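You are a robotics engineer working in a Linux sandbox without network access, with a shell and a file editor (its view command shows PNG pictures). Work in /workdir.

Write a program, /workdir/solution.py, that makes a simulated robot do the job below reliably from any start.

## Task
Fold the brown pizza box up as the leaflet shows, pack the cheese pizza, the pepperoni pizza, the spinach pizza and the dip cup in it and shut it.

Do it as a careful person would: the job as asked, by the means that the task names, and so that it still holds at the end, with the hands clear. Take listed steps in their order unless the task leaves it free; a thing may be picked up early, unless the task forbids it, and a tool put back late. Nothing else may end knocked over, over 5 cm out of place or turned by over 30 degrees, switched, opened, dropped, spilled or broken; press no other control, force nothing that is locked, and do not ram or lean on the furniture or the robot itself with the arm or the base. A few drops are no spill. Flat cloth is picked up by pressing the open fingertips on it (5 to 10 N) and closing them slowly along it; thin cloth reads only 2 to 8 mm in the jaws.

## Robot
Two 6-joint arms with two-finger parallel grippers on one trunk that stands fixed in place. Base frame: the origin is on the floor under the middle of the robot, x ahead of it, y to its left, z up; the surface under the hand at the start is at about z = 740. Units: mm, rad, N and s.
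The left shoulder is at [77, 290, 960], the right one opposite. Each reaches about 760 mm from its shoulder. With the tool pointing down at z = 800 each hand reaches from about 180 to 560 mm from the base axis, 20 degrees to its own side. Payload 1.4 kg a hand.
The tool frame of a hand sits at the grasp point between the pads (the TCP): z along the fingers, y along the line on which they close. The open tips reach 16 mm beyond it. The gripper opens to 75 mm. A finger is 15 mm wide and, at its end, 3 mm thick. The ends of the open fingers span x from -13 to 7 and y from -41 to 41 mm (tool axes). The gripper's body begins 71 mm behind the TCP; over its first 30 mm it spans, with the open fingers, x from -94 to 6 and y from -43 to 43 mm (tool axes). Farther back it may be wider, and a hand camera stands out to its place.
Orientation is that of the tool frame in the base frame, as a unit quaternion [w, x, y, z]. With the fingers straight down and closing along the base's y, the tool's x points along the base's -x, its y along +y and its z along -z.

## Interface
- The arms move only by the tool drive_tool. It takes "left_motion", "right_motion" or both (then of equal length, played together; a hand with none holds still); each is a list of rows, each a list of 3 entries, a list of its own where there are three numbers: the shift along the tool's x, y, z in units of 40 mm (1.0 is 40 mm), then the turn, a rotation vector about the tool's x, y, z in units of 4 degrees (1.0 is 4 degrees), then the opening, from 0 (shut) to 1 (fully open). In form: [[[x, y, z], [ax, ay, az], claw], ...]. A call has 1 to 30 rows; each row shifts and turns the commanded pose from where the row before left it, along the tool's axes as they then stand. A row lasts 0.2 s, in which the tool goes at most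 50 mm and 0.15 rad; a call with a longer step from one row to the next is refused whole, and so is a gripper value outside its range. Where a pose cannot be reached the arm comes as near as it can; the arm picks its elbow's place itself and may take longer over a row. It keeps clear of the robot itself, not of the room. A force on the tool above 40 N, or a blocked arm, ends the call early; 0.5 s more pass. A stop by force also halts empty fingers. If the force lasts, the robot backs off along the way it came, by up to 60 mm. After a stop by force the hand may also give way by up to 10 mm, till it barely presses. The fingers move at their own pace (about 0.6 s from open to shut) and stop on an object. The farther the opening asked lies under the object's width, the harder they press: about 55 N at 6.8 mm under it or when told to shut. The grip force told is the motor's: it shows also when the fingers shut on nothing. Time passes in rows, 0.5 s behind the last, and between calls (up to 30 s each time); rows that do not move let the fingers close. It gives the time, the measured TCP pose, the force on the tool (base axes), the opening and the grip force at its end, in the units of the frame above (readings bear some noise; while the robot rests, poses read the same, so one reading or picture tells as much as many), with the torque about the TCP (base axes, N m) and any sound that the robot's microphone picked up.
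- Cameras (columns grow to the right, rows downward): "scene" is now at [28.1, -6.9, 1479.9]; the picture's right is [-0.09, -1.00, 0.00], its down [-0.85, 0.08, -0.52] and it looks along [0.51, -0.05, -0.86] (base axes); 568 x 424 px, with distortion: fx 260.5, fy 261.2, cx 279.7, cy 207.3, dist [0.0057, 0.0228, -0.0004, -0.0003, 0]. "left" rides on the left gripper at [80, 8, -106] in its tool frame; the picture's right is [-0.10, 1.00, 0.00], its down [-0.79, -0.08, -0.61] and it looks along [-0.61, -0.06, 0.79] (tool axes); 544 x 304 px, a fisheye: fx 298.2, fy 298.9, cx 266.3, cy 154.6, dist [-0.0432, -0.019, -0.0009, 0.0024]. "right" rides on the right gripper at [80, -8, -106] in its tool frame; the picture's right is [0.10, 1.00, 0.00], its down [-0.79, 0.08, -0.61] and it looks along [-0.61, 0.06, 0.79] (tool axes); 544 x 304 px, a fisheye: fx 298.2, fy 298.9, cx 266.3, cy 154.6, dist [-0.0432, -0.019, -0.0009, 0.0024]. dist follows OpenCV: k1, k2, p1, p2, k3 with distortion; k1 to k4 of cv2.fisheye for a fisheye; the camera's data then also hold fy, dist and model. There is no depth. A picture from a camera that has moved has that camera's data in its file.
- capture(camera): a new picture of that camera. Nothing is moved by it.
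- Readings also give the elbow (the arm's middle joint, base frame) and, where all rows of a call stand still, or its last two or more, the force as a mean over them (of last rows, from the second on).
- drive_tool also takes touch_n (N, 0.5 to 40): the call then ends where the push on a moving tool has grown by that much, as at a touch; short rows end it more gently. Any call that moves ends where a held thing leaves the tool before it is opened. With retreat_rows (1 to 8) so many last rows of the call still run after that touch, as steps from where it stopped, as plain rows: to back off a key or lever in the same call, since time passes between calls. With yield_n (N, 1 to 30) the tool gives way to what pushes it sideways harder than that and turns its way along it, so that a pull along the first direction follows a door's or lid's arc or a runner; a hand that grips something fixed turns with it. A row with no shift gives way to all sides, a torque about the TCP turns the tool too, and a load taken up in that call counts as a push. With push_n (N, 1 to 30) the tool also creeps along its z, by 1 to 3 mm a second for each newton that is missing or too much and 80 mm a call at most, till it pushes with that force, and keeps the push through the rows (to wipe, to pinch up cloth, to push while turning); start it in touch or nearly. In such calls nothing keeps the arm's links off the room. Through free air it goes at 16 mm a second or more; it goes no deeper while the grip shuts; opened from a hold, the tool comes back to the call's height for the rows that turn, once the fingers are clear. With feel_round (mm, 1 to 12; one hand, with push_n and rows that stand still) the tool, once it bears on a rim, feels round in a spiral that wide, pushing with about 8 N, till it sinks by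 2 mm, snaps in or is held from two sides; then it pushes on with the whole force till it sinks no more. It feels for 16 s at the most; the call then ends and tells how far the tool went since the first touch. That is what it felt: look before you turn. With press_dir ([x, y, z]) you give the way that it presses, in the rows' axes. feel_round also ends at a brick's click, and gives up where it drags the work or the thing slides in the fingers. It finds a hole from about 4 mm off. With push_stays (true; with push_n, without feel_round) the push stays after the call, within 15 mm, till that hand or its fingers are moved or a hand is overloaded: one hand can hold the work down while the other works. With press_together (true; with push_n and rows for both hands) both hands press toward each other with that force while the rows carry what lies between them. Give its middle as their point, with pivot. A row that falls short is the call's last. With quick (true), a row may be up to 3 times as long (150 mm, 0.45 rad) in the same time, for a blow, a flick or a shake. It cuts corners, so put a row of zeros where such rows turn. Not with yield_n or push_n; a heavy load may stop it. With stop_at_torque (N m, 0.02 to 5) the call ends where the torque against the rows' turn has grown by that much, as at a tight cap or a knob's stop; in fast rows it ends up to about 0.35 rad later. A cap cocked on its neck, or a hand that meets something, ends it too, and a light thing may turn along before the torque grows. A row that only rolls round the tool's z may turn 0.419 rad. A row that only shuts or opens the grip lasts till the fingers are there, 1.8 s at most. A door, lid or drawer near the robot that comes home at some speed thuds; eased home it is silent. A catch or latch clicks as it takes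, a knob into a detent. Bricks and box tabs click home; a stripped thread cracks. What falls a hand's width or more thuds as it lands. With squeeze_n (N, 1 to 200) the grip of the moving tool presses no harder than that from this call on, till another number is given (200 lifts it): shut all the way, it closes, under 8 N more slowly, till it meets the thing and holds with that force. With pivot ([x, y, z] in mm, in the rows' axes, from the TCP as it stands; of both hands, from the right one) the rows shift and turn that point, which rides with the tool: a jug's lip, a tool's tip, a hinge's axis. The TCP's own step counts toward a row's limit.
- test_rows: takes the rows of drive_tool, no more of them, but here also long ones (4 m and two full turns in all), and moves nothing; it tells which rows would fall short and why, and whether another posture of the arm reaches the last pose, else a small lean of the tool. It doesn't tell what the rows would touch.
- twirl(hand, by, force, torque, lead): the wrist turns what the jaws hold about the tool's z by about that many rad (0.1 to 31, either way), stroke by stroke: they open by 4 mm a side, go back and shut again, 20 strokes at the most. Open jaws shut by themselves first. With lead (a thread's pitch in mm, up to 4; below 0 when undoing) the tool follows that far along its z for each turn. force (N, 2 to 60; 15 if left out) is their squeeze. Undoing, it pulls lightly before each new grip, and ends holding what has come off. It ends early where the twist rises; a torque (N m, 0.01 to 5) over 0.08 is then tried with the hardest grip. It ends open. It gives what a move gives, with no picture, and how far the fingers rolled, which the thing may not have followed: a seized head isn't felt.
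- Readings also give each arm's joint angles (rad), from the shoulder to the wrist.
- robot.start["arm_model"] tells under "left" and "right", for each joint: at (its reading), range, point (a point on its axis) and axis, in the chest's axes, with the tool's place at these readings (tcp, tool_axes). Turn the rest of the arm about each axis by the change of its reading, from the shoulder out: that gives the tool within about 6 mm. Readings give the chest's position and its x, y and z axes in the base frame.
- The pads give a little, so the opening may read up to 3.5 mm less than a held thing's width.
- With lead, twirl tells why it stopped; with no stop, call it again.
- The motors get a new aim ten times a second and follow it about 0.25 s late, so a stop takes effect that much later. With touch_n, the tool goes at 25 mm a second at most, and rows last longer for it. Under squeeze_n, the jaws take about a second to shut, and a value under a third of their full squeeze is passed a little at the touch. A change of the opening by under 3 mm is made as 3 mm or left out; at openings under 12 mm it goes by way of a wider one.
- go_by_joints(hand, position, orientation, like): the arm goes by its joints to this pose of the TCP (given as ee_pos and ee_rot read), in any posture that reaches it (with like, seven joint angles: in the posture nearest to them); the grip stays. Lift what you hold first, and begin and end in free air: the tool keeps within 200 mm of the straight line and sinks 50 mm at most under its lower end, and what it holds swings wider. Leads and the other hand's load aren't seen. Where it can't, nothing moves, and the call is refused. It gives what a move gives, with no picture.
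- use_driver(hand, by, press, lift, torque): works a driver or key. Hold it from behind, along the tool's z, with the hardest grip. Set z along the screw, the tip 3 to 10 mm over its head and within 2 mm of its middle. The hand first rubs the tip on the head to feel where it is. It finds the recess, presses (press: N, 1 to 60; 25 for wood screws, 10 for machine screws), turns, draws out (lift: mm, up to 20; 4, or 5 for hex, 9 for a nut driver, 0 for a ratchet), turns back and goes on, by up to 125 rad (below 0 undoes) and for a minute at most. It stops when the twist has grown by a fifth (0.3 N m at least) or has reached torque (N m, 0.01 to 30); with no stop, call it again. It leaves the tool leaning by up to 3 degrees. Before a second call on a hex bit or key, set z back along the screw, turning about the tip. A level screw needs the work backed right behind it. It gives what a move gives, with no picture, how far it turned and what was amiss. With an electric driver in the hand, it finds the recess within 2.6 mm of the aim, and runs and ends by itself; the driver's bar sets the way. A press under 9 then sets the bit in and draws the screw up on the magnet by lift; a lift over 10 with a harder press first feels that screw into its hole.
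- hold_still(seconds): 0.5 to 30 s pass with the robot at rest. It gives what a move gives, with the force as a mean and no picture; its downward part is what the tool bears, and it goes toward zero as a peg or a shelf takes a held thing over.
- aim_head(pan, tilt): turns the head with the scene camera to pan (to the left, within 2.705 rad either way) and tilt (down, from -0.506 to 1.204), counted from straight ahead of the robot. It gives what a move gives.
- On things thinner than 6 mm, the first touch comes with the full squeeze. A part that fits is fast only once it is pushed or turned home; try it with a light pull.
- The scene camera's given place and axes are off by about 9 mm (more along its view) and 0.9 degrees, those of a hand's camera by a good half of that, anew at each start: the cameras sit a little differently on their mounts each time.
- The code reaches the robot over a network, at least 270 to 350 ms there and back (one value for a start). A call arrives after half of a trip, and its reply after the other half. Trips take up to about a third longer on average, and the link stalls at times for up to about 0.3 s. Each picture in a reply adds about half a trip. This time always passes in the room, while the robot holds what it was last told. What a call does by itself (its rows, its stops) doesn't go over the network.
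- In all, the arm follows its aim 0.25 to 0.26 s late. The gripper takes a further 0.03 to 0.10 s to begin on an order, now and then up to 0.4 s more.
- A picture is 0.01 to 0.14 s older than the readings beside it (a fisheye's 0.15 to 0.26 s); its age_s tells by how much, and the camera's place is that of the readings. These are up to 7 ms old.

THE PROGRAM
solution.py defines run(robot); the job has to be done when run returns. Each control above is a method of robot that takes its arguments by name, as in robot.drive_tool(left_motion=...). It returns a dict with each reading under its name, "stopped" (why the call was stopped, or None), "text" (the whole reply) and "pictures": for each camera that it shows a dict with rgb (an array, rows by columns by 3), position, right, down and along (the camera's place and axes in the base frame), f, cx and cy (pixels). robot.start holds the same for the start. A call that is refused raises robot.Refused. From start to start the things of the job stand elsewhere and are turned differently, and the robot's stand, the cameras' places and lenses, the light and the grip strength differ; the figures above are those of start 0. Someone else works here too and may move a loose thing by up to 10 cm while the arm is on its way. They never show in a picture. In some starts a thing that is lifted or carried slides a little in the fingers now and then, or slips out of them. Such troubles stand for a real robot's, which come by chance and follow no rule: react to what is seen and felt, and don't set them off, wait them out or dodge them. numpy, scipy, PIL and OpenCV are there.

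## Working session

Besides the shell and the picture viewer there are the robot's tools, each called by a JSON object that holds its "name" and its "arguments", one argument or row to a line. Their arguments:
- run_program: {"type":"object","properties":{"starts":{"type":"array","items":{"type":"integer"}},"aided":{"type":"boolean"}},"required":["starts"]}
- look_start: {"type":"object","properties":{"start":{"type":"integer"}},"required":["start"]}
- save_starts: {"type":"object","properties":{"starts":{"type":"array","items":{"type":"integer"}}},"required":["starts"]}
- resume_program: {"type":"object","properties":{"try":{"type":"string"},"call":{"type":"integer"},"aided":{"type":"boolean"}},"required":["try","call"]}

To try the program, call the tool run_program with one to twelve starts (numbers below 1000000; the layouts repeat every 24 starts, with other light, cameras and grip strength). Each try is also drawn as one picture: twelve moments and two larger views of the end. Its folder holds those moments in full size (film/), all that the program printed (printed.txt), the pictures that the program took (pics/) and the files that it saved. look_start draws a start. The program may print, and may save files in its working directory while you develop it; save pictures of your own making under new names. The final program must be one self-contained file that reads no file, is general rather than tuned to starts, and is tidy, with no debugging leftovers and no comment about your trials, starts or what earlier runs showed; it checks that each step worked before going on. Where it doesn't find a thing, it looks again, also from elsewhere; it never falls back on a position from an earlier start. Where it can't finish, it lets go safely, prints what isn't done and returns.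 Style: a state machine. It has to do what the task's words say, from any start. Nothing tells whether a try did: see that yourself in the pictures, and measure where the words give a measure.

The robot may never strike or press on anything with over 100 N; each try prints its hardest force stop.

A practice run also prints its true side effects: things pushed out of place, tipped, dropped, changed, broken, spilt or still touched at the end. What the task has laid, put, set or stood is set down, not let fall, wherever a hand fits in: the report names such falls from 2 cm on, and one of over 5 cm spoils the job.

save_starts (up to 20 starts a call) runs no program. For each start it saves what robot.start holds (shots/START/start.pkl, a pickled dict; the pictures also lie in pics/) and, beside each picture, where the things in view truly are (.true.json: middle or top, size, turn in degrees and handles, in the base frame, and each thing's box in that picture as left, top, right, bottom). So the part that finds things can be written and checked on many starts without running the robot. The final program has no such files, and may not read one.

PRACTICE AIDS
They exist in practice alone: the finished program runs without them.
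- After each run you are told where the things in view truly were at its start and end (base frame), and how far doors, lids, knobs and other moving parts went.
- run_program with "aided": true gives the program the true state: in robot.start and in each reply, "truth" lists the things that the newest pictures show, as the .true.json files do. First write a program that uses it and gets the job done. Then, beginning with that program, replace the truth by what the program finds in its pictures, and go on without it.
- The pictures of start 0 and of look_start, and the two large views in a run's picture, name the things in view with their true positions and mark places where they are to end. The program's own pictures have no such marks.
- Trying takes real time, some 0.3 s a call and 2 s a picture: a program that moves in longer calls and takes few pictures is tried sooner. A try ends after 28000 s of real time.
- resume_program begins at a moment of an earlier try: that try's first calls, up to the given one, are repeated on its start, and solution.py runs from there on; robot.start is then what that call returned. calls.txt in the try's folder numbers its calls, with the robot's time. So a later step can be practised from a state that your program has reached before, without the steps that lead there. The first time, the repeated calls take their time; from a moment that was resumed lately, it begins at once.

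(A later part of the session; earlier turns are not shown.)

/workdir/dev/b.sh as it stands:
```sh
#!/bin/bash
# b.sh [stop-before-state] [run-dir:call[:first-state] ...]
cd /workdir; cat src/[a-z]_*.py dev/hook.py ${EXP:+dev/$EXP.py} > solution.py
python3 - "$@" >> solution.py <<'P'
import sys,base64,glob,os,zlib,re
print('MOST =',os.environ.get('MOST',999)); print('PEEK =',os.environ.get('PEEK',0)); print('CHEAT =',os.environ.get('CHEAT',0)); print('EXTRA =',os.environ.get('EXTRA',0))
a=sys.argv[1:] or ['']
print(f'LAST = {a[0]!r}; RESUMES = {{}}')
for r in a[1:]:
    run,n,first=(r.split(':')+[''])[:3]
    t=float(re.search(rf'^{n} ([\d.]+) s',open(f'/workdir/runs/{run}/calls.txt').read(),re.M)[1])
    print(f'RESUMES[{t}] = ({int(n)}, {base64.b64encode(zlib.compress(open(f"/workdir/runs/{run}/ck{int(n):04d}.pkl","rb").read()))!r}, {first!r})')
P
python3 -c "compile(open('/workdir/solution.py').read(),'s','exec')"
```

```bash
cd /workdir; sed -n 1,290p src/f_hands.py
```

```text
# ---------------------------------------------------------------- what the hands do

def leanings(tilts, ways=8, rolls=8):
    """Tool axes that lean from plumb by each of these tilts, all ways round and in all rolls, and the tilt of each."""
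    circle = lambda n: rot(Z, np.arange(n) * 360 / n)[:, :, 0]
    pairs = [(rot(axis, tilt) @ plumb(way), tilt) for tilt in tilts for axis in circle(ways if tilt else 1) for way in circle(rolls)]
    return tuple(np.array(part) for part in zip(*pairs))


class Crease:
    """The crease of a panel, across from a point of its free edge."""
    SPRING = .026    # N mm for each degree that it is bent from its rest and each mm of its length

    def __init__(self, box, name, spot):
        _, at, out, _ = PANELS[name]
        flat = box.folded({name: 0})
        self.name, self.width = name, (spot - at) @ out
        self.foot = flat.place(name, spot - out * self.width)
        self.out, self.up = flat.ways(name)
        self.length = np.ptp(PANELS[name][3] @ np.cross(out, Z)[:2])
        self.rest = box.angles[name]

    def along(self, angle):
        return self.out * np.cos(np.radians(angle)) + self.up * np.sin(np.radians(angle))

    def normal(self, angle):
        return self.along(angle + 90)

    def at(self, angle, radius, behind=0.):
        return self.foot + self.along(angle) * radius - self.normal(angle) * behind

    def angle_of(self, point):
        return np.degrees(np.arctan2((point - self.foot) @ self.up, (point - self.foot) @ self.out)) % 360

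    def moment(self, angle):
        """What it takes to bend it so far: it springs, and beyond a limit it also takes a set."""
        return self.SPRING * self.length * np.clip(angle - self.rest, 0, .4 * angle + 7)

    def scoop(self, sign, lean, end, hangs, pry):
        """Strokes by which the outer finger of the open hand takes a panel up and bends it over. A panel that lies on the table is
        first pried up by a push of so many newtons on its edge, so that the finger can get under it.
        A push away from the robot lifts the yielding arm by itself, so less lift is asked for there."""
        def aim(angle, under, push, shift=0 * Z, bears=1):
            grip = np.interp(angle, (55, 100), (1, .45))
            tip = V(4, 37.5 * grip * sign, 16)
            point = self.at(angle, self.width) - np.interp(angle, (35, 90), (under, 12)) * Z
            point = point if angle < 90 else self.at(angle, self.width - np.interp(angle, (90, 120), (12, 16)), 1.5)
            level = np.interp(angle, (35, 60, 120, 145, 170), (push, *bend * V(1, 1, .74, .32)))
            level *= np.clip((angle - self.rest + 10) / 50, 0, 1) if self.rest > 30 else 1
            force = Z * np.interp(angle, (0, 10, 45, 100, 130, 170), (*lifts, 0, -.9 * bend, -1.6 * bend)) - self.out * level
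            force = force * bears if point[2] > TABLE + .5 or hangs else V(*force[:2] * bears, -7)
            return Aim(point + shift, rot(self.out, lean) @ plumb(self.out, sign * Y, tip), grip, tip, force, springy=angle > 65)

        strokes, start, bend = [], self.rest * (self.rest > 15), 1.8 * self.length / self.width
        lifts = (1, 3, 1) if self.out @ X < -.5 else (3, 8, 7)
        if not start and not hangs:
            up = [aim(angle, 1.5, pry) for angle in range(5, 36, 5)]
            up += [aim(30, 1.5, 12), aim(25, 1.5, 4), aim(22, 1.5, 0, 15 * self.out, 0)]
            strokes = [[aim(0, 1.5, 0, 8 * self.out, 0)], [aim(0, 1.5, 6), aim(0, 1.5, .9 * pry)], up]
            start = 9
        under = 8 if hangs else min(1.5 + self.width * np.sin(np.radians(start)), 12)
        marks = [start] + [mark for mark in (40, 76, 96, 114, 125, 135, 145, 155) if start + 15 < mark < end - 5] + [end]
        arcs = [[aim(angle, under, 10) for angle in np.linspace(a, b, int((b - a) / 6) + 2)[1:]] for a, b in zip(marks, marks[1:])]
        arcs[0][:1] = aim(start, under, 12).steps_to(arcs[0][0], 8)
        if end > 130:
            arcs.append([arcs[-1][-1].but(force=2.6 * bend * self.normal(end + 8), springy=False)])
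        back = np.linspace(end, .6 * end - 18, 6)[1:]
        return [*strokes, [aim(start, under, 0, (12 + start / 20) * self.out, 0)], [aim(start, under, 12)], *arcs,
                [aim(angle, 12, 0, bears=max(2 - k, 0) / 3) for k, angle in enumerate(back)]
                + [aim(back[-1], 12, 0, 5 * self.out + 25 * Z, 0)]]

    def roll(self, sign, lean, first, end, rest, righting):
        """Strokes by which a hand takes an upright ear loosely between its fingers, from above, and rolls it round its crease.
        To spare the wrist's range, the hand stands aslant to the ear till that has reached the first angle.
        The roll pushes a loose side out, so the hand at last pinches the ear and draws the side in by so many degrees."""
        down = np.cross(self.out, self.up) * -np.sign(np.cross(self.out, self.up)[2])

        def aim(angle, grip=.2, pushes=1):
            slant = np.clip(first - angle, 0, 48)
            R = lean @ frame(down, sign * self.along(angle + slant))
            play = max(6 - slant / 25 - 10 * abs(R[:, 2] @ self.normal(angle)) / (R[:, 2] @ down), 0)
            return Aim(self.at(angle, 38, -play * pushes) + 9.5 * down, R, grip + .25 * np.tan(np.radians(slant)), V(2, 0, 6), squeeze=10)

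        way = [aim(angle) for angle in np.linspace(self.rest, end, 20)[1:]]
        way[-1] = way[-1].but(force=self.normal(end) * self.moment(end) / 38, exact=True)
        held = aim(rest, 0, 0)
        drawn = held.shifted(np.radians(righting) * (30 * self.along(90) + 46 * down))
        righted = [held] * 6 + held.steps_to(drawn.but(force=3 * down), 6) + [drawn.but(force=3 * down)] * 10
        return [[aim(self.rest, .5, 0)], [aim(self.rest, .2, 0)], way,
                [aim(angle, .2, 0) for angle in np.linspace(end, rest, 8)] + (righted if righting else [])
                + [drawn.but(grip=.35)] * 2 + [held.shifted(-35 * down, grip=.35)]]


class Front(Crease):
    """The front wall, the wall top and the inner wall, which roll up together. The curl is the sum of the upper two creases."""
    SPRING, INNER = .04, 44.2

    def __init__(self, box, x):
        super().__init__(box, 'front wall', V(x, -144.5, 0))
        self.curl = box.angles['wall top'] + box.angles['inner wall']

    def touch(self, wall, curl, radius, behind=0.):
        """A point of the inner wall, and the force there that holds all three creases so."""
        top = 3.5 * self.along(wall + np.clip(curl - 10, curl / 2, 96))
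        knee = self.at(wall, self.width) + top
        point = knee + top + radius * self.along(wall + curl) - behind * self.normal(wall + curl)
        levers = np.cross(np.cross(self.out, self.up), [point - self.foot, point - knee])
        moments = self.moment(wall), np.interp(curl - self.curl, (0, 24, 100), (0, 170, 250))
        return point, levers.T @ np.linalg.solve(levers @ levers.T + 30 * np.eye(2), moments)

    def scoop(self, sign, lean):
        """Strokes by which the outer finger of the open hand pries the edge up, gets under it and bends all three creases."""
        def aim(wall, curl, under, push, shift=0 * Z, bears=1):
            grip = np.interp(wall + curl, (70, 130), (1, .45))
            tip = V(4, 37.5 * grip * sign, 16)
            point, force = self.touch(wall, curl, self.INNER) if wall + curl < 90 else self.touch(wall, curl, self.INNER - 12, 1.5)
            force = force - np.interp(wall, (20, 50), (push, 0)) * unit(point - self.foot) + np.interp(wall, (30, 55), (5, 0)) * Z
            point = point - np.interp(wall + curl, (40, 89, 90), (under, max(under, 12 * (under > 2)), 0)) * Z
            force = force * bears if point[2] > TABLE + .5 else V(*force[:2] * bears, -7)
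            return Aim(point + shift, rot(self.out, lean) @ plumb(self.out, sign * Y, tip), grip, tip, force)

        strokes, wall, curl = [], self.rest, self.curl
        if wall + curl / 2 < 14:
            beside, grasp = aim(0, 0, 1.5, 0, 8 * self.out, 0), [aim(0, 0, 1.5, 11)]
            pry = lambda *pairs: [aim(0, 0, 1.5, 7)] + [aim(a, .9 * a, 1.5, push) for a, push in pairs]
            strokes = [[beside], grasp, pry((2, 5), (4, 5), (7, 5), (4, 4), (2, 2)) + [aim(1, 1, 1.5, 0, 3 * self.out, 0), beside], grasp,
                       pry(*((a, 5) for a in (2, 4, 7, 10, 14, 18, 22, 26, 30)), (22, 3), (15, 1)) + [aim(12, 8, 1.5, 0, 6 * self.out, 0)]]
            wall, curl = 8, 2
        way = [(a, np.interp(a, (wall, 45, 90), (curl, max(curl, 36), 66))) for a in np.arange(90, wall + 2, -5)[::-1]]
        way += [(90, c) for c in range(72, 103, 6)]
        arc = [aim(a, c, 12, 2) for a, c in way]
        back = [aim(a, c, 12, 0, bears=max(1 - k / 4, 0)) for k, (a, c) in enumerate(np.linspace(way[-1], (45, 42), 7))]
        return [*strokes, [aim(wall, curl, 12, 0, 9 * self.out, 0)], [aim(wall, curl, 12, 3)], arc[:5], arc[5:-6], arc[-6:],
                back + [back[-1].shifted(8 * self.out + 25 * Z)]]

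    def tuck(self, sign, lean):
        """Strokes by which one finger curls the inner wall over and down, while the other comes to bear on the front wall's top.
        The jaws shut aslant, which lifts the inner wall, so that its tabs slide over the floor and do not jam."""
        corner = self.at(90, self.width + .5, 1.5)

        def aim(wall, curl, behind=1.5):
            point, force = self.touch(wall, curl, 33, behind)
            slant = np.interp(curl, (105, 145), (0, 17))
            R = rot(np.cross(Z, self.out), -slant) @ rot(self.out, lean) @ plumb(np.cross(self.out, Z) * sign)
            grip = (58 if curl <= 100 else (point - corner) @ R[:, 1] * sign + np.interp(curl, (118, 145), (19, 0))) / 75
            tip = V(4, (37.5 * grip + np.interp(wall + curl, (150, 180), (3, 0))) * sign, 16)
            force = force if curl < 100 else -np.interp(curl, (120, 145), (1, 4)) * self.out - np.interp(curl, (125, 145), (8, 13)) * Z
            return Aim(point, R, grip, tip, force)

        way = np.linspace((self.rest, self.curl), (90, np.clip(self.curl + 34, 78, 98)), 9)
        last = aim(90, 155).by_tip(TIPS).but(force=-4 * self.out - 6 * Z, squeeze=45)
        shut = last.shifted(7 * sign * -last.R[:, 1], grip=0., force=-5 * self.out - 12 * Z)
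        seated = shut.shifted(4 * self.out + Z, R=rot(np.cross(self.out, Z), 10) @ shut.R, force=-3 * self.out - 18 * Z)
        away = seated.but(grip=.5, force=0 * Z)
        return [[aim(*way[0], 14).but(force=0 * Z)], [aim(*pair) for pair in way], [aim(90, c) for c in range(int(way[-1][1]) + 6, 121, 6)],
                [aim(90, c) for c in range(125, 156, 5)], [last, last.towards(shut, .5)] + [shut] * 8, [seated] * 4,
                [seated.but(squeeze=13)] * 6, [seated.but(squeeze=8)] * 6, [away] * 3 + [away.shifted(-38 * away.R[:, 2])]]


class Lid(Crease):
    """The back wall and the lid, which rise together, and the flap at their end. The slope is the sum of the first two creases."""
    LENGTH, FLAP = 183.3, 39.3

    def __init__(self, box):
        super().__init__(box, 'back wall', V(0, 144.4, 0))
        self.slope, self.flap = self.rest + box.angles['lid'], box.angles['flap']
        self.hinge = np.cross(self.out, Z)

    def touch(self, wall, slope, radius, behind=0.):
        return self.at(wall, self.width) + radius * self.along(slope) - behind * self.normal(slope)

    def push(self, sign, lean, wall, slope, radius, tilt, grip=0., off=0.):
        """The aim of a hand whose upper finger stands on the lid's outside."""
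        R = rot(self.out, lean) @ rot(self.hinge, -tilt) @ plumb(self.out, sign * Y)
        return Aim(self.touch(wall, slope, radius, 2 + off), R, grip, V(2, -sign * (37.5 * grip + 2), 16))

    def on_flap(self, slope, off=0., behind=0.):
        """A point of the flap, when the lid has been lifted by it to that slope."""
        tilt = slope + self.flap
        return self.touch(.4 * slope, slope, self.LENGTH) + (self.FLAP - 17 + off) * self.along(tilt) - behind * self.normal(tilt)

    def pinch(self, sign, lean):
        """Strokes by which a hand lifts the lid by its upright flap, so that it stays off the table."""
        def aim(slope, grip=0., off=0.):
            R = rot(self.normal(slope + self.flap), lean) @ frame(-self.along(slope + self.flap), sign * self.hinge)
            return Aim(self.on_flap(slope, off), R, grip, squeeze=14)

        start = max(self.slope, 0)
        return [[aim(start, .6, 30), aim(start, .6)], [aim(start)] * 4, [aim(slope) for slope in np.linspace(start, 58, 12)[1:]],
                [aim(slope) for slope in (46, 34, 22)] + [aim(20, .5)] * 2 + [aim(20, .5, 35)]]

    def wedge(self, sign, lean):
        """Strokes by which the shut fingers do the same from under a flap that is all but straight."""
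        def aim(slope):
            return self.push(sign, lean, 0, 0, 0, np.interp(slope, (0, 14), (38, 62))).but(point=self.on_flap(slope, 0, 2))

        low = aim(0).but(point=V(*aim(0).point[:2], TABLE + 6))
        return [[low.shifted(28 * self.out)], [low], [aim(slope) for slope in np.linspace(0, 58, 16)[1:]],
                [aim(slope) for slope in (46, 34, 22, 14)] + [aim(10).shifted(35 * self.out)]]

    def lift(self, sign, lean):
        """Strokes by which a hand takes the lid off the table, gets under it, slides down past its crease
        and brings the back wall upright."""
        def aim(wall, slope, radius, bears=1):
            tilt = np.interp(slope, (30, 58), (38, 62))
            under = (self.LENGTH - radius) * np.tan(np.radians(max(102 - tilt - slope, 0)))
            pushed = self.push(roll, 0, wall, slope, radius, tilt, off=min(under, 25))
            return pushed.but(force=bears * self.normal(slope) * self.moment(wall) / (radius + self.width))

        def way(*marks):
            return [aim(*mark) for a, b in zip(marks, marks[1:]) for mark in np.linspace(a, b, 6)[1:]]

        taking = self.pinch(sign, lean) if self.flap > 40 else self.wedge(sign, lean)
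        roll, raised, near = np.sign(taking[0][0].R[:, 1] @ self.out), (30, 58, 163), (50, 61, -2)
        under, upright = (max(self.rest - 12, 5), max(self.slope - 12, 11), 163), way(near, (70, 81, -6), (93, 104, -6))
        first, back = aim(*under, 0), [aim(wall, wall + 11, -4, 0) for wall in (80, 65, 50)]
        beyond = first.shifted((105 - .8 * self.flap) * self.out)
        return [*(taking if self.slope < 14 else []), [beyond.shifted(130 * Z), beyond, first], way(under, raised),
                way(raised, (37, 62, 90), near), upright + [upright[-1].but(exact=True)],
                back + [back[-1].shifted(150 * self.out + 50 * Z)]]

    def lay(self, sign, lean, x):
        """Strokes by which the shut fingertips lay the lid back on the table, from its inside."""
        def aim(share, off=0., down=0.):
            point = self.touch(share * self.rest, share * self.slope, 35, -CARD / 2 - off) + x * self.hinge
            return Aim(point, rot(self.out, lean) @ plumb(sign * self.hinge), 0., force=-down * Z)

        return [[aim(1, 12)], [aim(share, 0, 2) for share in np.linspace(1, 0, 9)], [aim(0, 0, 12)],
                [aim(0, 4), aim(.5, 10), aim(.5, 10).shifted(30 * Z)]]

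    def lower(self, sign, lean, slope, wall=90):
        """The aim of an open hand whose lower finger keeps the back wall upright, so that the wings pass the ears,
        while its upper finger pushes the lid over."""
        tilt = np.interp(slope, (55, 80, 113, 122, 140, 156, 172), (62, 72, 72, 65, 49, 36, 24))
        upper = np.interp(slope, (60, 110, 130, 180), (0, 1.3, 3.2, 4.2))
        lower = np.interp(wall, (60, 90), (0, 4)) * np.interp(slope, (113, 150), (1, 0))
        pushed = self.push(sign, lean, wall, slope, 55, tilt, np.interp(slope, (125, 155), (.92, .78)))
        return pushed.but(force=upper * self.normal(slope) - lower * self.out)

    def felt_by(self, hand):
        """How far the box has slid toward its back, and the lid's slope, from the fingertips of the hand that lowers it."""
        tip = hand.aim.tip
        slid = (hand.now(tip * [1, 0, 1] - np.sign(tip) * Y * hand.width / 2).point - self.foot) @ self.out - CARD / 2
        lever = hand.now(tip).point - self.at(90, self.width) - slid * self.out
        return slid, np.degrees(np.arctan2(lever @ Z, lever @ self.out) % (2 * np.pi) + 1 / norm(lever))

    def guide(self, before, height, push=0., tilt=-1.):
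        """The aim of open fingers whose sides make a steep ramp for the flap's edge, so far before the lid's crease and so high."""
        point = self.foot - before * self.out + (height - CARD / 2) * Z
        return Aim(point, frame(rot(self.hinge, tilt) @ -Z, self.out), .9, V(6, 0, 15), push * self.out)


class Hands(Rig):
    """Looks, presses and folds."""
    AXES, TILTS = leanings((0, 15, 30, 42, 54))

    def stances(self, hand, points, costs, obstacles, avoid=None, limit=50., grip=0.):
        """The cost and the aim of the best way for the fingertips to stand on one of the points, clear of the obstacles
        and of the other arm's balls to avoid. Open fingers both stand."""
        level = abs(self.AXES[:, 2, 1]) * grip < .01
        R, tilts = self.AXES[level], self.TILTS[level]
        q = hand.joints(points[:, None], R, TIPS).reshape(-1, 6)
        cost = (costs[:, None] + (tilts / 30) ** 2 + 1.5 * (tilts > 40)).ravel() + np.maximum(22 - slack(q), 0) / 8
        order = np.argsort(cost)[:(slack(q) > 6).sum()]
        best = limit, None
        for part in np.array_split(order, len(order) // 200 + 1):
            if not len(part) or cost[part[0]] > best[0]:
                break
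            gaps = self.clearance(hand, q[part], grip, obstacles) + 2
            if avoid is not None:
                gaps = np.minimum(gaps, gap(hand.balls(q[part], grip, GUARD), avoid) - 14)
            total = cost[part] + np.where(gaps > 2, np.maximum(20 - gaps, 0) / 8, np.inf)
            point, axes = divmod(part[total.argmin()], len(R))
            best = min(best, (total.min(), Aim(points[point], R[axes], grip)), key=lambda pair: pair[0])
        return best

    def land(self, hand, aim, depth=15.):
        """Comes down on the surface that lies about at the aim. Tells whether it is there."""
        self.move(hand, aim.shifted(5 * Z), speed=10)
        free = hand.force[2]
        for down in np.arange(1, depth, 1.7):
            self.move(hand, aim.shifted(-down * Z), speed=3)
            if hand.force[2] > np.clip(free + 3, 4.5, 6):
                self.felt(hand, aim.point[2] - .5)
                return True
        return False

    def press(self, hand, aim, force):
```

```bash
cd /workdir; sed -n 290,540p src/f_hands.py
```

```text
    def press(self, hand, aim, force):
        """Presses the shut fingertips on the card."""
        self.travel(hand, aim.shifted(16 * Z))
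        if not self.land(hand, aim):
            raise Trouble('nothing is felt under the fingertips')
        self.move(hand, hand.aim.but(point=V(*hand.aim.point[:2], hand.now().point[2]), force=-Z * force), still=2)
        self.bear_down(hand, force)

    def bear_down(self, hand, force):
        """Goes a little deeper till the hand presses down with about that force."""
        for _ in range(3):
            short = force - (hand.force[2] - hand.load()[2]) / 2
            if short > 2.5:
                self.move(hand, hand.aim.shifted(-Z * min(short / 2, 4)), speed=1.5, still=2)

    def expect_box(self):
        """Makes sure that nobody has moved the box since it was last looked at."""
        if self.whereabouts(self.view(), [self.box], 130, 300):
            raise Trouble('the box is not where it was')

    def whereabouts(self, view, guesses, span, margin=60):
        """The box's rough place if a view shows it, by that margin, away from where it is thought to be, else None."""
        plan = Plan(view)
        turned = [guess.moved(*guess.centre[:2], guess.yaw + turn) for guess in guesses for turn in range(-48, 49, 3)]
        score, box = plan.search(turned, span)
        if self.box: say('whereabouts', (box.centre - self.box.centre)[:2], box.yaw - self.box.yaw, score - plan.search(guesses, 4)[0])
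        return box if not self.box or score > plan.search(guesses, 4)[0] + margin else None

    def find_box(self, view, guesses, span):
        """Fits the box, in one of these states, to a view: at the likeliest place, else where it was, else at the place
        that any one of the states suggests. Tells whether it is found."""
        known, doubt, free = self.box, self.doubt, list(self.outcomes[-1])
        for states in (guesses, [], *([guess] for guess in guesses[::-1])):
            self.box, self.doubt = known, doubt.copy()
            if found := states and self.whereabouts(view, states, span):
                self.box = found
                self.unsettle(span / 13, 3)
            if self.box:
                placed = [guess.moved(*self.box.centre[:2], self.box.yaw) for guess in guesses if guess.lid_side == self.box.lid_side]
                self.box = fold_to_fit([view], placed, free, (20, 10, 5)) if free else placed[0]
                if self.fit(view, skip=free):
                    return True
        self.box, self.doubt = known, doubt
        return False

    def let_up(self, *hands):
        """Ends a press without dragging the card."""
        self.follow({hand: [hand.aim.shifted(4 * Z, force=0 * Z), hand.aim.shifted(30 * Z, force=0 * Z)] for hand in hands}, speed=9)

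    def bearing(self, stance, aims):
        """The aims of a working hand and of the other, which presses the card down and bears against it.
        The level part of each force is turned toward that other hand, so that the box does not swing round."""
        pairs = []
        for aim in aims:
            level, toward = aim.force * [1, 1, 0], unit((stance.point - aim.point) * [1, 1, 0])
            if not stance.grip and level @ toward > .8 * norm(level) > 0:
                level = toward * (level @ level) / (level @ toward)
            pairs.append((aim.but(force=level + aim.force[2] * Z), stance.but(force=stance.force[2] * Z - .6 * level)))
        return zip(*pairs)

    def work(self, hand, aims, **options):
        holder = self.other(hand)
        self.follow(dict(zip((hand, holder), self.bearing(holder.aim, aims))), **options)

    def viewpoints(self, hand, targets, distances):
        """Aims from which the hand's camera sees one of the targets just ahead of the open fingers, and their joints."""
        R = self.AXES[self.TILTS < 45][:, None, None]
        offset = hand.mount[0] - TIPS + V(-.44, 0, .9) * V(*distances)[:, None]
        points = np.array(targets)[:, None] - apply(R, offset)
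        R = np.broadcast_to(R, (*points.shape, 3)).reshape(-1, 3, 3)
        points = points.reshape(-1, 3)
        q, other = hand.joints(points, R, TIPS), self.other(hand)
        good = np.flatnonzero((slack(q) > 8) & (points[:, 2] > TABLE + 75))
        good = good[(self.clearance(hand, q[good], 1, self.obstacles()) > 25)
                    & (gap(hand.balls(q[good], 1, GUARD), other.balls(other.sent, other.aim.grip, GUARD)) > 25)]
        return [Aim(points[i], R[i], 1.) for i in good], q[good]

    def look_from(self, hand, aim):
        self.travel(hand, aim)
        self.move(hand, aim, still=2)
        return self.view(hand)

    def vantage(self, names, earlier):
        """The hand and the aim, away from those of the earlier views, from which the edges best show how these creases stand.
        An edge shows well by its flutes or against the table."""
        box, options = self.box, []
        moving = box.carried(names[:1])
        motions = np.array([box.folded({name: box.angles[name] + 1}).rim[0] - box.rim[0] for name in names])
        target = box.rim[0][box.CUT & moving].mean(0)
        for hand in self.hands:
            for aim in self.viewpoints(hand, [target], (200, 250))[0]:
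                view = hand.lens_at(aim)
                index, point, across, backed = view.outline(box, box.CUT)
                ground = view.on_level(point, TABLE)
                clear = ~backed & (ground[:, 0] > self.table_edge + 10) & (self.before_leaflet(ground) > 0)
                weight = np.where(clear | ((box.rim[2][index] * unit(view.p - point)).sum(1) > .4), 1, .3)
                shifts = ((view.project(point + motions[:, index]) - view.project(point)) * across).sum(-1) * weight * moving[index]
                told = np.linalg.slogdet(shifts @ shifts.T + np.eye(len(names)))[1] / len(names)
                told += np.log((clear & ~moving[index]).sum() + 10)
                told -= sum(6 * max(.7 - norm(unit(view.p - target) - unit(other.p - target)), 0) for other in earlier)
                options.append((told - abs(hand.command(aim) - hand.q).max() / 5, hand, aim))
        for _, hand, aim in sorted(options, key=lambda option: -option[0])[:20]:
            if self.route(hand, aim)[2] > 5:
                return hand, aim
        raise Trouble('no hand can get a view of the box')

    def calibrate(self, hand, looks=6):
        """Looks at the flat blank from the postures that show much of it and tell most about the arm's errors."""
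        first, views = 12 * self.hands.index(hand), []
        aims, q = self.viewpoints(hand, [self.box.at(x, y) for x in (-50, 50) for y in (-110, 0, 120, 250)], (230, 290))
        shown = np.array([hand.lens_at(aim).shows(self.box.rim[0][self.box.CUT][::6], 20).mean() for aim in aims])
        seen = np.array([hand.dependence(joints) for joints in q]) / np.repeat([1.2, .3], 3)[:, None]
        known, told = np.linalg.inv(self.doubt[first:first + 12, first:first + 12]), seen.transpose(0, 2, 1) @ seen
        for _ in range(looks):
            choice = (np.linalg.slogdet(known + told)[1] - .25 * abs(q - hand.q).max(1) - 6 * np.maximum(.55 - shown, 0)).argmax()
            known, shown[choice] = known + told[choice], 0
            views.append(self.look_from(hand, aims[choice]))
        self.adjust(hand, views)

    def adjust(self, hand, views):
        """Finds a hand's errors from its views of the blank. Those that do not fit are tried again, more boldly, after the others."""
        shifts = [shift for view in views if (shift := hand.camera_shift(view)) is not None]
        hand.shift = np.median(shifts, 0) if shifts else hand.shift
        for bold in (1, 4, 9):
            for view in views[:]:
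                hand.place_camera(view)
                if self.fit(view, least=.8 - bold / 150, bold=bold):
                    views.remove(view)
        if len(views) > 2:
            raise Trouble(f'the {hand.name} camera does not find the blank')

    def drag(self, goal, spots):
        """Slides the box to the goal with both hands pressed on it, each on one of its flat spots. They creep on the card,
        so they go farther than it does, and the more so where it has stayed behind before."""
        box, stance, avoid = self.box, {}, None
        shift = 1.3 * (goal.centre - box.centre) + 8 * min(self.failures, 3) * unit(goal.centre - box.centre)
        way = [box.moved(*(box.centre + shift * share)[:2], box.yaw + (goal.yaw - box.yaw) * share * 1.5) for share in np.linspace(0, 1, 7)]
        for hand, flat in zip(self.hands[::-box.lid_side], spots):
            ends = np.array([[end.at(x, y, CARD) for x, y in flat] for end in (box, way[-1])])
            reach = norm((ends - hand.arm.base)[..., :2])
            nearest = ends[..., 0].min(0)
            costs = np.maximum(reach - 430, 0).sum(0) / 40 + np.maximum(375 - nearest, 0) / 6 + 99 * (nearest < self.table_edge + 20)
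            _, aim = self.stances(hand, ends[0], costs, self.obstacles(), avoid)
            if aim is None:
                raise Trouble('no place to press on the box')
            spot = (aim.point - box.centre) @ box.axes
            stance[hand] = spot, aim
            avoid = hand.sweep([aim.but(point=step.at(*spot)) for step in way])
        for hand, (_, aim) in stance.items():
            self.press(hand, aim, 10)
        plans = {}
        for hand, (spot, _) in stance.items():
            points = [hand.aim.point + step.at(*spot) - box.at(*spot) for step in way]
            pulls = 4.3 * unit(np.gradient(points, axis=0))
            plans[hand] = [hand.aim.but(point=point, force=pull - 10 * Z) for point, pull in zip(points, pulls)]
        self.box = goal
        self.unsettle(10, 2.5)
        self.follow(plans, speed=8, still=2)
        for _ in range(2):
            lags = {hand: (aims[-1].point - hand.now().point) * [1, 1, 0] for hand, aims in plans.items()}
            self.follow({hand: [hand.aim.shifted((lag + 4 * unit(lag)) * (lag @ hand.aim.force > 0))] for hand, lag in lags.items()},
                        speed=6, still=2)
        self.follow({hand: [hand.aim.but(point=hand.now().point, force=-10 * Z)] for hand in plans}, speed=8)
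        self.let_up(*self.hands)

    def brace(self, worker, aims, spots, boxes, limit, grip):
        """The cost and the aim of the best press for the other hand while the worker goes through its aims.
        Shut fingertips have to stand in the line of the push; the arms had better not cross, nor press close to the table's edge."""
        points = np.array([self.box.at(x, y, CARD) for x, y in spots])
        start = max(aims, key=lambda aim: norm(aim.force[:2]))
        off_line = np.degrees(np.arccos(np.clip(unit((points - start.point)[:, :2]) @ unit(start.force[:2]), -1, 1))) * (not grip)
        costs = (off_line / 16) ** 2 + norm(points - start.point) / 150 + self.variety(len(points))
        costs += np.maximum((points - start.point)[:, 1] * worker.arm.side - 40, 0) / 30
        costs += np.maximum(self.table_edge + 45 - points[:, 0], 0) / 8
        costs[(points[:, 0] < self.table_edge + 15 + 35 * grip) | (off_line > 33)] = np.inf
        for thing, foot in self.feet.items():
            costs[norm(points - foot) < thing.width / 2 + 12 + 37 * grip] = np.inf
        hands, (centres, radii) = (worker, self.other(worker)), worker.sweep(aims)
        for margin in (0, 8, 16, 30):
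            cost, stance = self.stances(hands[1], points, costs, self.obstacles(*boxes), (centres, radii + margin), limit, grip)
            if not stance or min(gap(*(hand.balls(hand.command(aim), aim.grip, GUARD) for hand, aim in zip(hands, pair)))
                                 for pair in zip(*self.bearing(stance.but(force=-25 * Z), aims))) > 13:
                return cost, stance
        return limit, None

    def strain(self, hand, aims):
        """How awkward these aims are for a hand; endless where it cannot go through them."""
        q = np.array([hand.joints(aim.point, aim.R, aim.tip) for aim in aims])
        loaded = min(slack(hand.command(aim)) for aim in aims)
        if slack(q).min() < 2 or loaded < -2:
            return np.inf
        grips, loose = np.array([aim.grip for aim in aims]), self.obstacles(None)
        standing = self.box.folded(dict.fromkeys(self.outcomes[-1], 0)).balls
        over = gap(hand.balls(q, grips, HULL[HULL[:, 3] < -45]), standing).min()
        room = min(self.clearance(hand, q, grips, loose).min(), gap(hand.ends(q, grips), loose).min() - 3, over - 3)
        if room < -1:
            return np.inf
        return max(20 - slack(q).min(), 0) / 8 + max(3 - loaded, 0) / 2 + max(6 - room, 0) / 4 + max(22 - over, 0) / 10

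    def variety(self, size=None):
        """A little chance in the costs, so that a step that has failed is tried in another way."""
        return self.chance.random(size) * min(self.failures, 3)

    def team(self, options, spots, boxes, grip=0.):
        """Of the options (cost, hand, parts of its aims), the best together with a press of the other hand on one of the spots."""
        best = 20., None
        options = [(cost + self.strain(hand, sum(parts, [])[::2]) + self.variety(), hand, parts) for cost, hand, parts in options]
        for cost, hand, parts in sorted(options, key=lambda option: option[0])[:16]:
            if cost + 1 < best[0]:
                aims = sum((part[::-3] for part in parts), [parts[0][0], parts[0][0].shifted(25 * Z)])
                more, stance = self.brace(hand, aims, spots, boxes, best[0] - cost, grip)
                if stance:
                    best = cost + more, (hand, parts, stance)
        if best[1] is None:
            raise NoRoom('the two hands find no room')
        hand, parts, stance = best[1]
        say('team', round(best[0], 1), hand.name, (parts[0][0].point - self.box.centre) @ self.box.axes, parts[0][0].R[:, 2].round(2).tolist(), 'holder', (stance.point - self.box.centre) @ self.box.axes, stance.R[:, 2].round(2).tolist())
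        return best[1]

    def bend(self, hand, strokes, stance, press, dwell, far_enough=lambda tip: False, more=0.):
        """One hand presses the card down; the other makes its strokes on a panel till its fingertip has gone far enough, with so many
        newtons more than planned where the card springs. It dwells before the last stroke, which lets the panel go."""
        holder, first, offset, slips = self.other(hand), strokes[0][0].but(force=0 * Z), 0 * Z, 0
        self.park(hand)
        self.unsettle(3, 1)
        self.press(holder, stance, press)
        self.expect_box()
        self.travel(hand, first.shifted(22 * Z))
        if strokes[0][0].force[2] < 0 and self.land(hand, first):
            offset = (hand.now(first.tip).point[2] - TABLE) * Z
        for stroke in strokes[:-1]:
            aims = [aim.shifted(offset, force=aim.force + more * aim.springy * unit(aim.force * [1, 1, 0])) for aim in stroke]
            self.work(hand, aims, speed=5, squeeze_n=stroke[-1].squeeze)
            peek(hand, 'stroke')
            tip = hand.now(hand.aim.tip).point
            if hand.aim.springy and far_enough(tip):
                break
            ahead = (tip - hand.aim.point) @ unit(hand.aim.force * [1, 1, 0])
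            more += .15 * (np.clip(ahead, 0, 12) - ahead) * hand.aim.springy
            slips = (slips + 1) * (ahead > 20)
            if slips > 1 or ahead > 45:
                self.work(hand, [hand.aim.but(force=0 * Z)], speed=10)
                raise Trouble('the finger has slipped off the card')
        for _ in range(2 * hand.aim.exact):
            self.work(hand, [hand.aim.shifted(.8 * np.clip(aims[-1].point - hand.now(hand.aim.tip).point, -8, 8))], speed=3, still=2)
        peek(hand, 'over', 0)
        self.wait(dwell)
        self.work(hand, strokes[-1], speed=10, squeeze_n=strokes[-1][-1].squeeze)
        self.assume()
        self.park(hand)
        self.let_up(holder)
```

```bash
cd /workdir; dev/b.sh; cat dev/hook.py | head -120; tail -3 solution.py | cut -c1-200
```

```text
# ---- development only
import pickle, base64, sys, traceback
np.set_printoptions(precision=1, suppress=True, linewidth=200)
TRUE = {}
def true_name(n, side):
    n = n[16:].replace('lid wing', 'wing').replace('lid flap', 'flap')
    for a, b in (('left ', 'near '), ('right ', 'far '))  if side > 0 else (('left ', 'far '), ('right ', 'near ')):
        if n.startswith(a): return b + n[len(a):]
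    return n
class Spy:
    def __init__(s, robot, n): s.r = robot; s.start = robot.start; s.n = n; s.Refused = robot.Refused; s.last = robot.start; s.clock = s._c = robot.start['clock']; s.take(robot.start); s.log = open('detail.txt', 'a')
    def take(s, r):
        for t in r.get('truth', []): TRUE[t['name']] = dict(t, call=s.n)
    def __getattr__(s, name):
        def call(**kw):
            r = getattr(s.r, name)(**kw); s.n += 1; s.take(r); s.last = r; s.clock = r.get('clock', getattr(s, '_c', 0)); s._c = s.clock
            for l in r.get('text', '').split('\n'):
                if 'leant' in l or l.startswith('heard'): print(f'#{s.n}', l)
            return r
        if name.startswith('_'): raise AttributeError(name)
        return call
def true_angles(job, fresh=True):
    return {true_name(n, job.rig.box.lid_side): t['now'] for n, t in TRUE.items() if 'now' in t and (not fresh or t['call'] == job.rig.robot.n)}
def true_pose(job):
    t = TRUE['brown pizza box']; return V(*t['centre'][:2], t['yaw'] if job.rig.box.lid_side > 0 else t['yaw'] % 360 - 180)
JOB = None
def log(*a): print(f'#{JOB.rig.robot.n}', *a, file=JOB.rig.robot.log, flush=True)
def say(*a):
    log(*a)
    if a[0] not in QUIET: print(*a)
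QUIET = ('stroke', 'over', 'press', 'beside', 'tuck', 'down', 'rub', 'free', 'seen', 'goes on after', 'whereabouts', 'place', 'team', 'disc', 'disc green', 'slope', 'width', 'transfer', 'moved px', 'drift', 'upright', '')
def tell(hand, tag=''):
    b = JOB.rig.box; now = hand.now(hand.aim.tip)
    say(tag, hand.name[0], 'tip', (now.point - b.centre) @ b.axes, 'off', (now.point - hand.aim.point) @ b.axes, 'load', hand.load() @ b.axes, 'F', hand.force, 'w', hand.width)
def show(tag=''):
    if not TRUE: return
    new = {k: round(v) for k, v in true_angles(JOB).items() if abs(v - SHOWN.get(k, 0)) > 1.5}; SHOWN.update(new)
    say(tag, 'TRUE', true_pose(JOB), TRUE['brown pizza box']['tilt'], new)
SHOWN = {}
def peek(hand, tag, level=1):
    if TRUE and PEEK > level: JOB.rig.view(hand); show(tag)
def truly(thing): return V(*TRUE[thing.name]['centre']) - Z * thing.height / 2 if thing.name in TRUE else ''
def vdump(v): return dict(p=v.p, R=v.R, rgb=v.rgb, f=v.f, c=v.c, dist=v.dist, fisheye=v.fisheye, share=v.share)
def measured(job, free, views):
    rig = job.rig; since = rig.robot.n - 9; got = dict(rig.box.angles); guesses = [rig.box]
    if not TRUE: say('got', *(round(got[n]) for n in free))
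    truth = lambda: {true_name(n, rig.box.lid_side): t['now'] for n, t in TRUE.items() if 'now' in t and t['call'] >= since}
    T = truth()
    if TRUE: say('got', *(f'{round(got[n])}/{round(T.get(n, -99))}' for n in free)); show('')
    pickle.dump(dict(views=[vdump(v) for v in views], free=free, creases=job.fold.creases, outcomes=rig.outcomes, true=T, stale=true_angles(job, False), got=got, edge=rig.table_edge, leaflet=rig.leaflet,
                     box=(*rig.box.centre[:2], rig.box.yaw, rig.box.lid_side, got), seen=(*guesses[0].centre[:2], guesses[0].yaw, guesses[0].lid_side, guesses[0].angles)), open(f'insp{rig.robot.n:04d}.pkl', 'wb'))
    if CHEAT: rig.box = rig.box.folded({n: a for n, a in T.items() if n in free})
_view = Rig.view
def view_hook(self, hand=None):
    v = _view(self, hand)
    if JOB.rig.box is not None:
        pickle.dump(dict(p=v.p, R=v.R, depends=v.depends, noise=v.noise, doubt=self.doubt, box=dict(centre=self.box.centre, yaw=self.box.yaw, lid_side=self.box.lid_side, angles=self.box.angles), true=true_angles(JOB, False) if TRUE else None, fresh=true_angles(JOB) if TRUE else None,
                         pose=true_pose(JOB) if TRUE else None, rgb=v.rgb, f=v.f, c=v.c, dist=v.dist, fisheye=v.fisheye), open(f'view{self.robot.n:04d}.pkl', 'wb'))
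    return v
Rig.view = view_hook
_fit = Rig.fit
def fit_hook(self, view, *a, **k):
    ok = _fit(self, view, *a, **k); b = self.box
    log('fit', 'hand' if view.fisheye else 'scene', f'{view.share:.2f}', V(*b.centre[:2], b.yaw), 'err', V(*b.centre[:2], b.yaw) - true_pose(JOB) if 'brown pizza box' in TRUE else '')
    return ok
Rig.fit = fit_hook
_follow = Rig.follow
def follow_hook(self, plans, *a, **k):
    try: _follow(self, plans, *a, **k)
    finally:
        who = sys._getframe(1); who = who.f_back if who.f_code.co_name in ('move', 'work') else who
        for hand in plans:
            b = self.box; now = hand.now(hand.aim.tip)
            print(f'#{self.robot.n}', who.f_code.co_name, hand.name[0], 'aim', (hand.aim.point - b.centre) @ b.axes, 'off', (now.point - hand.aim.point) @ b.axes, 'f', hand.aim.force @ b.axes, 'load', hand.load() @ b.axes, 'F', hand.force @ b.axes, 'w', hand.width, self.robot.last.get('heard', ''), *[l for l in self.robot.last['text'].split('\n') if 'leant' in l], file=self.robot.log, flush=True)
Rig.follow = follow_hook
def thing_named(n): return next(t for t in THINGS if t.name == n)
class Pk(pickle.Pickler):
    def reducer_override(s, o):
        if isinstance(o, View): return object.__new__, (View,), dict(f=o.f, c=o.c, dist=o.dist, fisheye=o.fisheye, rgb=o.rgb[..., :0].copy(), hidden=o.hidden.astype(np.uint8))
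        return (thing_named, (o.name,)) if isinstance(o, Thing) else NotImplemented
    def persistent_id(s, o): return ('cls', 'thing_named') if o is thing_named else 'robot' if isinstance(o, Spy) else ('cls', o.__name__) if isinstance(o, type) and globals().get(o.__name__) is o and o.__name__ != 'Rotation' else None
def run(robot):
    global JOB
    import io
    if RESUMES and robot.start['clock'] > 1:
        RESUME = RESUMES[min(RESUMES, key=lambda t: abs(t - robot.start['clock']))]; FIRST = RESUME[2]
        class Un(pickle.Unpickler):
            def persistent_load(s, k): return spy if k == 'robot' else globals()[k[1]]
        spy = Spy(robot, RESUME[0]); JOB, state, old = Un(io.BytesIO(__import__('zlib').decompress(base64.b64decode(RESUME[1])))).load(); TRUE.update({k: v for k, v in old.items() if k not in TRUE}); state = FIRST or state; JOB.__dict__.setdefault('pulls', []); JOB.__dict__.setdefault('raised', False); [JOB.rig.__dict__.setdefault(*kv) for kv in dict(failures=0, chance=np.random.default_rng(0)).items()]
    else:
        spy = Spy(robot, 0); JOB = Job(spy); state = 'survey'
    count = 0
    while state and state != LAST and (count := count + 1) <= MOST:
        try: state = JOB.step(state)
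        except Exception: traceback.print_exc(limit=-3, file=sys.stdout); return
        if state not in ('inspect', 'choose'): Pk(open(f'ck{spy.n:04d}.pkl', 'wb')).dump((JOB, state, TRUE)); log(f'== {state if state != "make_fold" else JOB.fold.plan[5:]} t={spy.clock:.0f}'); print(f'[{spy.n} {state if state != "make_fold" else JOB.fold.plan[5:]}]', end=' ')
CHEAT = 0
EXTRA = 0
LAST = ''; RESUMES = {}
```

{"name": "run_program", "arguments": {
  "starts": [7202,7206,7208,7210,7211,7213,7215,7218,7219,7220,7221,7222],
  "aided": true
}}

```text
start 7202: the program ran to its end; ended at 2207 s after 693 calls; force stops 0; side effects: none; picture: runs/101_start7202/film.png
truly, at the start (base frame, mm): brown pizza box middle [403.0, -132.0, 741.0], turned 5.0 degrees; brown pizza box inside top [403.0, -131.0, 743.0], turned 5.0 degrees; pepperoni pizza middle [583.0, -446.0, 760.0], turned 89.0 degrees; spinach pizza middle [584.0, 317.0, 760.0], turned -175.0 degrees; dip cup middle [507.0, -380.0, 762.0], turned 49.0 degrees; brown pizza box left lid wing middle [277.0, 97.0, 741.0], turned to 0.0 degrees (shut 90.0, open 0.0); brown pizza box left back ear middle [278.0, -23.0, 741.0], turned to 0.0 degrees (shut 90.0, open 0.0); brown pizza box lid middle [382.0, 103.0, 741.0], turned to 0.0 degrees (shut 90.0, open 0.0); brown pizza box back wall middle [393.0, -12.0, 741.0], turned to -0.0 degrees (shut 90.0, open 0.0); brown pizza box left side middle [288.0, -142.0, 741.0], turned to 0.0 degrees (shut 90.0, open 0.0); brown pizza box lid flap middle [373.0, 214.0, 741.0], turned to 0.0 degrees (shut 90.0, open 0.0); brown pizza box left front ear middle [299.0, -264.0, 741.0], turned to -0.0 degrees (shut 90.0, open 0.0); brown pizza box right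 lid wing middle [488.0, 116.0, 741.0], turned to 0.0 degrees (shut 90.0, open 0.0); brown pizza box front wall middle [414.0, -253.0, 741.0], turned to -0.0 degrees (shut 90.0, open 0.0); brown pizza box right back ear middle [508.0, -2.0, 741.0], turned to 0.0 degrees (shut 90.0, open 0.0); brown pizza box wall top middle [416.0, -280.0, 741.0], turned to -0.0 degrees (shut 90.0, open 0.0)
truly, at the end (base frame, mm): brown pizza box middle [416.0, -93.0, 741.0], turned -1.0 degrees; serving board middle [545.0, -413.0, 746.0], turned 49.0 degrees; brown pizza box wall top middle [414.0, -186.0, 790.0], turned to 89.0 degrees (shut 90.0, open 0.0); brown pizza box front wall middle [413.0, -190.0, 766.0], turned to 89.4 degrees (shut 90.0, open 0.0); brown pizza box inner wall middle [414.0, -183.0, 766.0], turned to 90.1 degrees (shut 90.0, open 0.0); serving board middle [632.0, 330.0, 746.0], turned 105.0 degrees
truly, parts that move: brown pizza box left lid wing turns from 90 (shut) to 0 (open) degrees: 0 at the start, 0 to 156.2 on the way, 93 at the end; brown pizza box left back ear turns from 90 (shut) to 0 (open) degrees: 0 at the start, -42 to 149.3 on the way, 89.4 at the end; brown pizza box lid turns from 90 (shut) to 0 (open) degrees: 0 at the start, 0 to 94.2 on the way, 94.2 at the end; brown pizza box back wall turns from 90 (shut) to 0 (open) degrees: -0 at the start, -1 to 90.5 on the way, 87.5 at the end; brown pizza box left side turns from 90 (shut) to 0 (open) degrees: 0 at the start, 0 to 150 on the way, 89.5 at the end; brown pizza box lid flap turns from 90 (shut) to 0 (open) degrees: 0 at the start, 0 to 106.7 on the way, 85.5 at the end; brown pizza box left front ear turns from 90 (shut) to 0 (open) degrees: -0 at the start, -42.1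 to 151.4 on the way, 89.6 at the end; brown pizza box right lid wing turns from 90 (shut) to 0 (open) degrees: 0 at the start, 0 to 154.9 on the way, 92.8 at the end
[6 calibrate] [48 shift] [68 side] got 94/94 -39/-39 -39/-39
[108 side] got 90/89 -23/-22 -20/-22
[146 ear] got 88/87 92/92
[176 ear] got 86/84 90/90
[205 front] got 51/52 59/55 3/2
[239 tuck] #252 heard: click, click
got 91/89 77/89 93/90
[268 seat] [279 ear] got 88/86
[305 ear] got 91/89
[333 flap] got 29/26
[365 lid] got 42/40 6/10
[402 lid_back] got 2/0 0/2
[426 wing] got 91/93
[463 wing] got 94/94
[501 flap] got 70/62
[528 pack] [550 pack] [571 pack] [593 pack] [613 lid] got 39/41 10/7
[649 shut] got 95/88 82/94 59/86
[679 press_lid] got 95/88 86/94 53/86
[693 finish] The box is folded, packed and shut.
[693 None]

start 7206: the program ran to its end; ended at 2439 s after 778 calls; force stops 0; side effects: none; picture: runs/101_start7206/film.png
truly, at the start (base frame, mm): brown pizza box middle [503.0, -32.0, 741.0], turned -16.0 degrees; cheese pizza middle [511.0, 449.0, 760.0], turned 54.0 degrees; brown pizza box inside top [503.0, -30.0, 743.0], turned -16.0 degrees; pepperoni pizza middle [588.0, -313.0, 760.0], turned 142.0 degrees; spinach pizza middle [430.0, 508.0, 760.0], turned 134.0 degrees; dip cup middle [490.0, -334.0, 762.0], turned 102.0 degrees; brown pizza box left front ear middle [358.0, -118.0, 741.0], turned to -0.0 degrees (shut 90.0, open 0.0); brown pizza box left side middle [392.0, 0.0, 741.0], turned to 0.0 degrees (shut 90.0, open 0.0); serving board middle [471.0, 478.0, 746.0], turned 54.0 degrees; brown pizza box front wall middle [470.0, -148.0, 741.0], turned to -0.0 degrees (shut 90.0, open 0.0); brown pizza box wall top middle [462.0, -174.0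, 741.0], turned to -0.0 degrees (shut 90.0, open 0.0); brown pizza box inner wall middle [455.0, -200.0, 741.0], turned to 0.0 degrees (shut 90.0, open 0.0); brown pizza box left back ear middle [425.0, 115.0, 741.0], turned to 0.0 degrees (shut 90.0, open 0.0); brown pizza box right front ear middle [580.0, -181.0, 741.0], turned to -0.0 degrees (shut 90.0, open 0.0); brown pizza box back wall middle [536.0, 84.0, 741.0], turned to -0.0 degrees (shut 90.0, open 0.0); brown pizza box right side middle [614.0, -64.0, 741.0], turned to 0.0 degrees (shut 90.0, open 0.0)
truly, at the end (base frame, mm): brown pizza box middle [439.0, -100.0, 741.0], turned -1.0 degrees; cheese pizza middle [397.0, -57.0, 751.0], turned 1.0 degrees; brown pizza box inside top [439.0, -98.0, 743.0], turned -1.0 degrees; pepperoni pizza middle [390.0, -142.0, 751.0], turned -84.0 degrees; spinach pizza middle [480.0, -56.0, 751.0], turned 107.0 degrees; dip cup middle [477.0, -140.0, 753.0], turned -129.0 degrees; serving board middle [471.0, 478.0, 746.0], turned 54.0 degrees; serving board middle [539.0, -324.0, 746.0], turned 102.0 degrees; brown pizza box wall top middle [437.0, -193.0, 790.0], turned to 89.9 degrees (shut 90.0, open 0.0); brown pizza box front wall middle [437.0, -197.0, 766.0], turned to 89.4 degrees (shut 90.0, open 0.0); brown pizza box inner wall middle [437.0, -189.0, 766.0], turned to 89.2 degrees (shut 90.0, open 0.0); brown pizza box lid flap middle [437.0, -185.0, 768.0], turned to 86.5 degrees (shut 90.0, open 0.0)
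truly, parts that move: brown pizza box left front ear turns from 90 (shut) to 0 (open) degrees: -0 at the start, -52.6 to 151.3 on the way, 89.6 at the end; brown pizza box left side turns from 90 (shut) to 0 (open) degrees: 0 at the start, -1.8 to 152.8 on the way, 89.3 at the end; brown pizza box front wall turns from 90 (shut) to 0 (open) degrees: -0 at the start, -0 to 90.6 on the way, 89.4 at the end; brown pizza box wall top turns from 90 (shut) to 0 (open) degrees: -0 at the start, -0 to 98.5 on the way, 89.9 at the end; brown pizza box inner wall turns from 90 (shut) to 0 (open) degrees: 0 at the start, 0 to 110.6 on the way, 89.2 at the end; brown pizza box left back ear turns from 90 (shut) to 0 (open) degrees: 0 at the start, -52.6 to 152.4 on the way, 89.4 at the end; brown pizza box right front ear turns from 90 (shut) to 0 (open) degrees: -0 at the start, -69.1 to 149.1 on the way, 89.6 at the end; brown pizza box back wall turns from 90 (shut) to 0 (open) degrees: -0 at the start, -2.1 to 91.3 on the way, 87.4 at the end
[5 calibrate] [47 shift] [66 side] got 95/94 -42/-39 -39/-39
[108 side] got 91/91 -30/-28 -29/-28
[140 ear] got 88/86 92/92
[168 ear] got 88/87 91/92
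[195 front] got 52/52 58/56 3/2
[231 tuck] #243 heard: click, click
got 88/89 85/89 95/90
[259 seat] [270 ear] got 83/81
[298 ear] got 91/88
[325 ear] got 92/91
[355 flap] got 32/28
[387 lid] got 35/35 0/0
[423 lid_back] got 0/0 0/0
[446 wing] got 95/95
[481 wing] got 57/51
[515 wing] got 105/104
[546 flap] got 62/56
[572 shift] [589 pack] [611 pack] [633 pack] [655 pack] [676 lid] got 33/34 1/0
[711 shut] shut: the lid does not go down
got 37/42 22/16 75/57
[732 shut] got 88/87 91/93 117/86
[764 press_lid] got 89/87 91/93 108/86
[778 finish] The box is folded, packed and shut.
[778 None]

start 7208: the program ran to its end; ended at 2244 s after 702 calls; force stops 0; side effects: none; picture: runs/101_start7208/film.png
truly, at the start (base frame, mm): brown pizza box middle [393.0, -63.0, 741.0], turned -3.0 degrees; cheese pizza middle [529.0, 551.0, 760.0], turned 112.0 degrees; brown pizza box inside top [393.0, -61.0, 743.0], turned -3.0 degrees; pepperoni pizza middle [603.0, -350.0, 760.0], turned 156.0 degrees; spinach pizza middle [436.0, 514.0, 760.0], turned -168.0 degrees; dip cup middle [513.0, -394.0, 762.0], turned 116.0 degrees; serving board middle [482.0, 532.0, 746.0], turned 112.0 degrees; brown pizza box lid flap middle [414.0, 284.0, 741.0], turned to 0.0 degrees (shut 90.0, open 0.0); brown pizza box inner wall middle [383.0, -237.0, 741.0], turned to 0.0 degrees (shut 90.0, open 0.0); brown pizza box wall top middle [384.0, -210.0, 741.0], turned to -0.0 degrees (shut 90.0, open 0.0); brown pizza box left front ear middle [271.0, -178.0, 741.0], turned to -0.0 degrees (shut 90.0, open 0.0); brown pizza box front wall middle [386.0, -183.0, 741.0], turned to -0.0 degrees (shut 90.0, open 0.0); serving board middle [558.0, -372.0, 746.0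], turned 116.0 degrees; brown pizza box left lid wing middle [302.0, 183.0, 741.0], turned to 0.0 degrees (shut 90.0, open 0.0); brown pizza box right front ear middle [501.0, -192.0, 741.0], turned to -0.0 degrees (shut 90.0, open 0.0); brown pizza box lid middle [407.0, 173.0, 741.0], turned to 0.0 degrees (shut 90.0, open 0.0)
truly, at the end (base frame, mm): brown pizza box middle [408.0, -102.0, 741.0], turned 2.0 degrees; cheese pizza middle [363.0, -58.0, 751.0], turned 47.0 degrees; brown pizza box inside top [408.0, -100.0, 743.0], turned 2.0 degrees; pepperoni pizza middle [445.0, -137.0, 751.0], turned 129.0 degrees; spinach pizza middle [449.0, -56.0, 751.0], turned 18.0 degrees; dip cup middle [362.0, -139.0, 753.0], turned 172.0 degrees; serving board middle [482.0, 532.0, 746.0], turned 112.0 degrees; serving board middle [558.0, -372.0, 746.0], turned 116.0 degrees; brown pizza box left front ear middle [348.0, -197.0, 766.0], turned to 89.6 degrees (shut 90.0, open 0.0); brown pizza box wall top middle [411.0, -195.0, 790.0], turned to 90.5 degrees (shut 90.0, open 0.0); brown pizza box front wall middle [411.0, -199.0, 766.0], turned to 89.4 degrees (shut 90.0, open 0.0); brown pizza box inner wall middle [411.0, -191.0, 766.0], turned to 88.7 degrees (shut 90.0, open 0.0); brown pizza box lid flap middle [410.0, -187.0, 769.0], turned to 86.7 degrees (shut 90.0, open 0.0)
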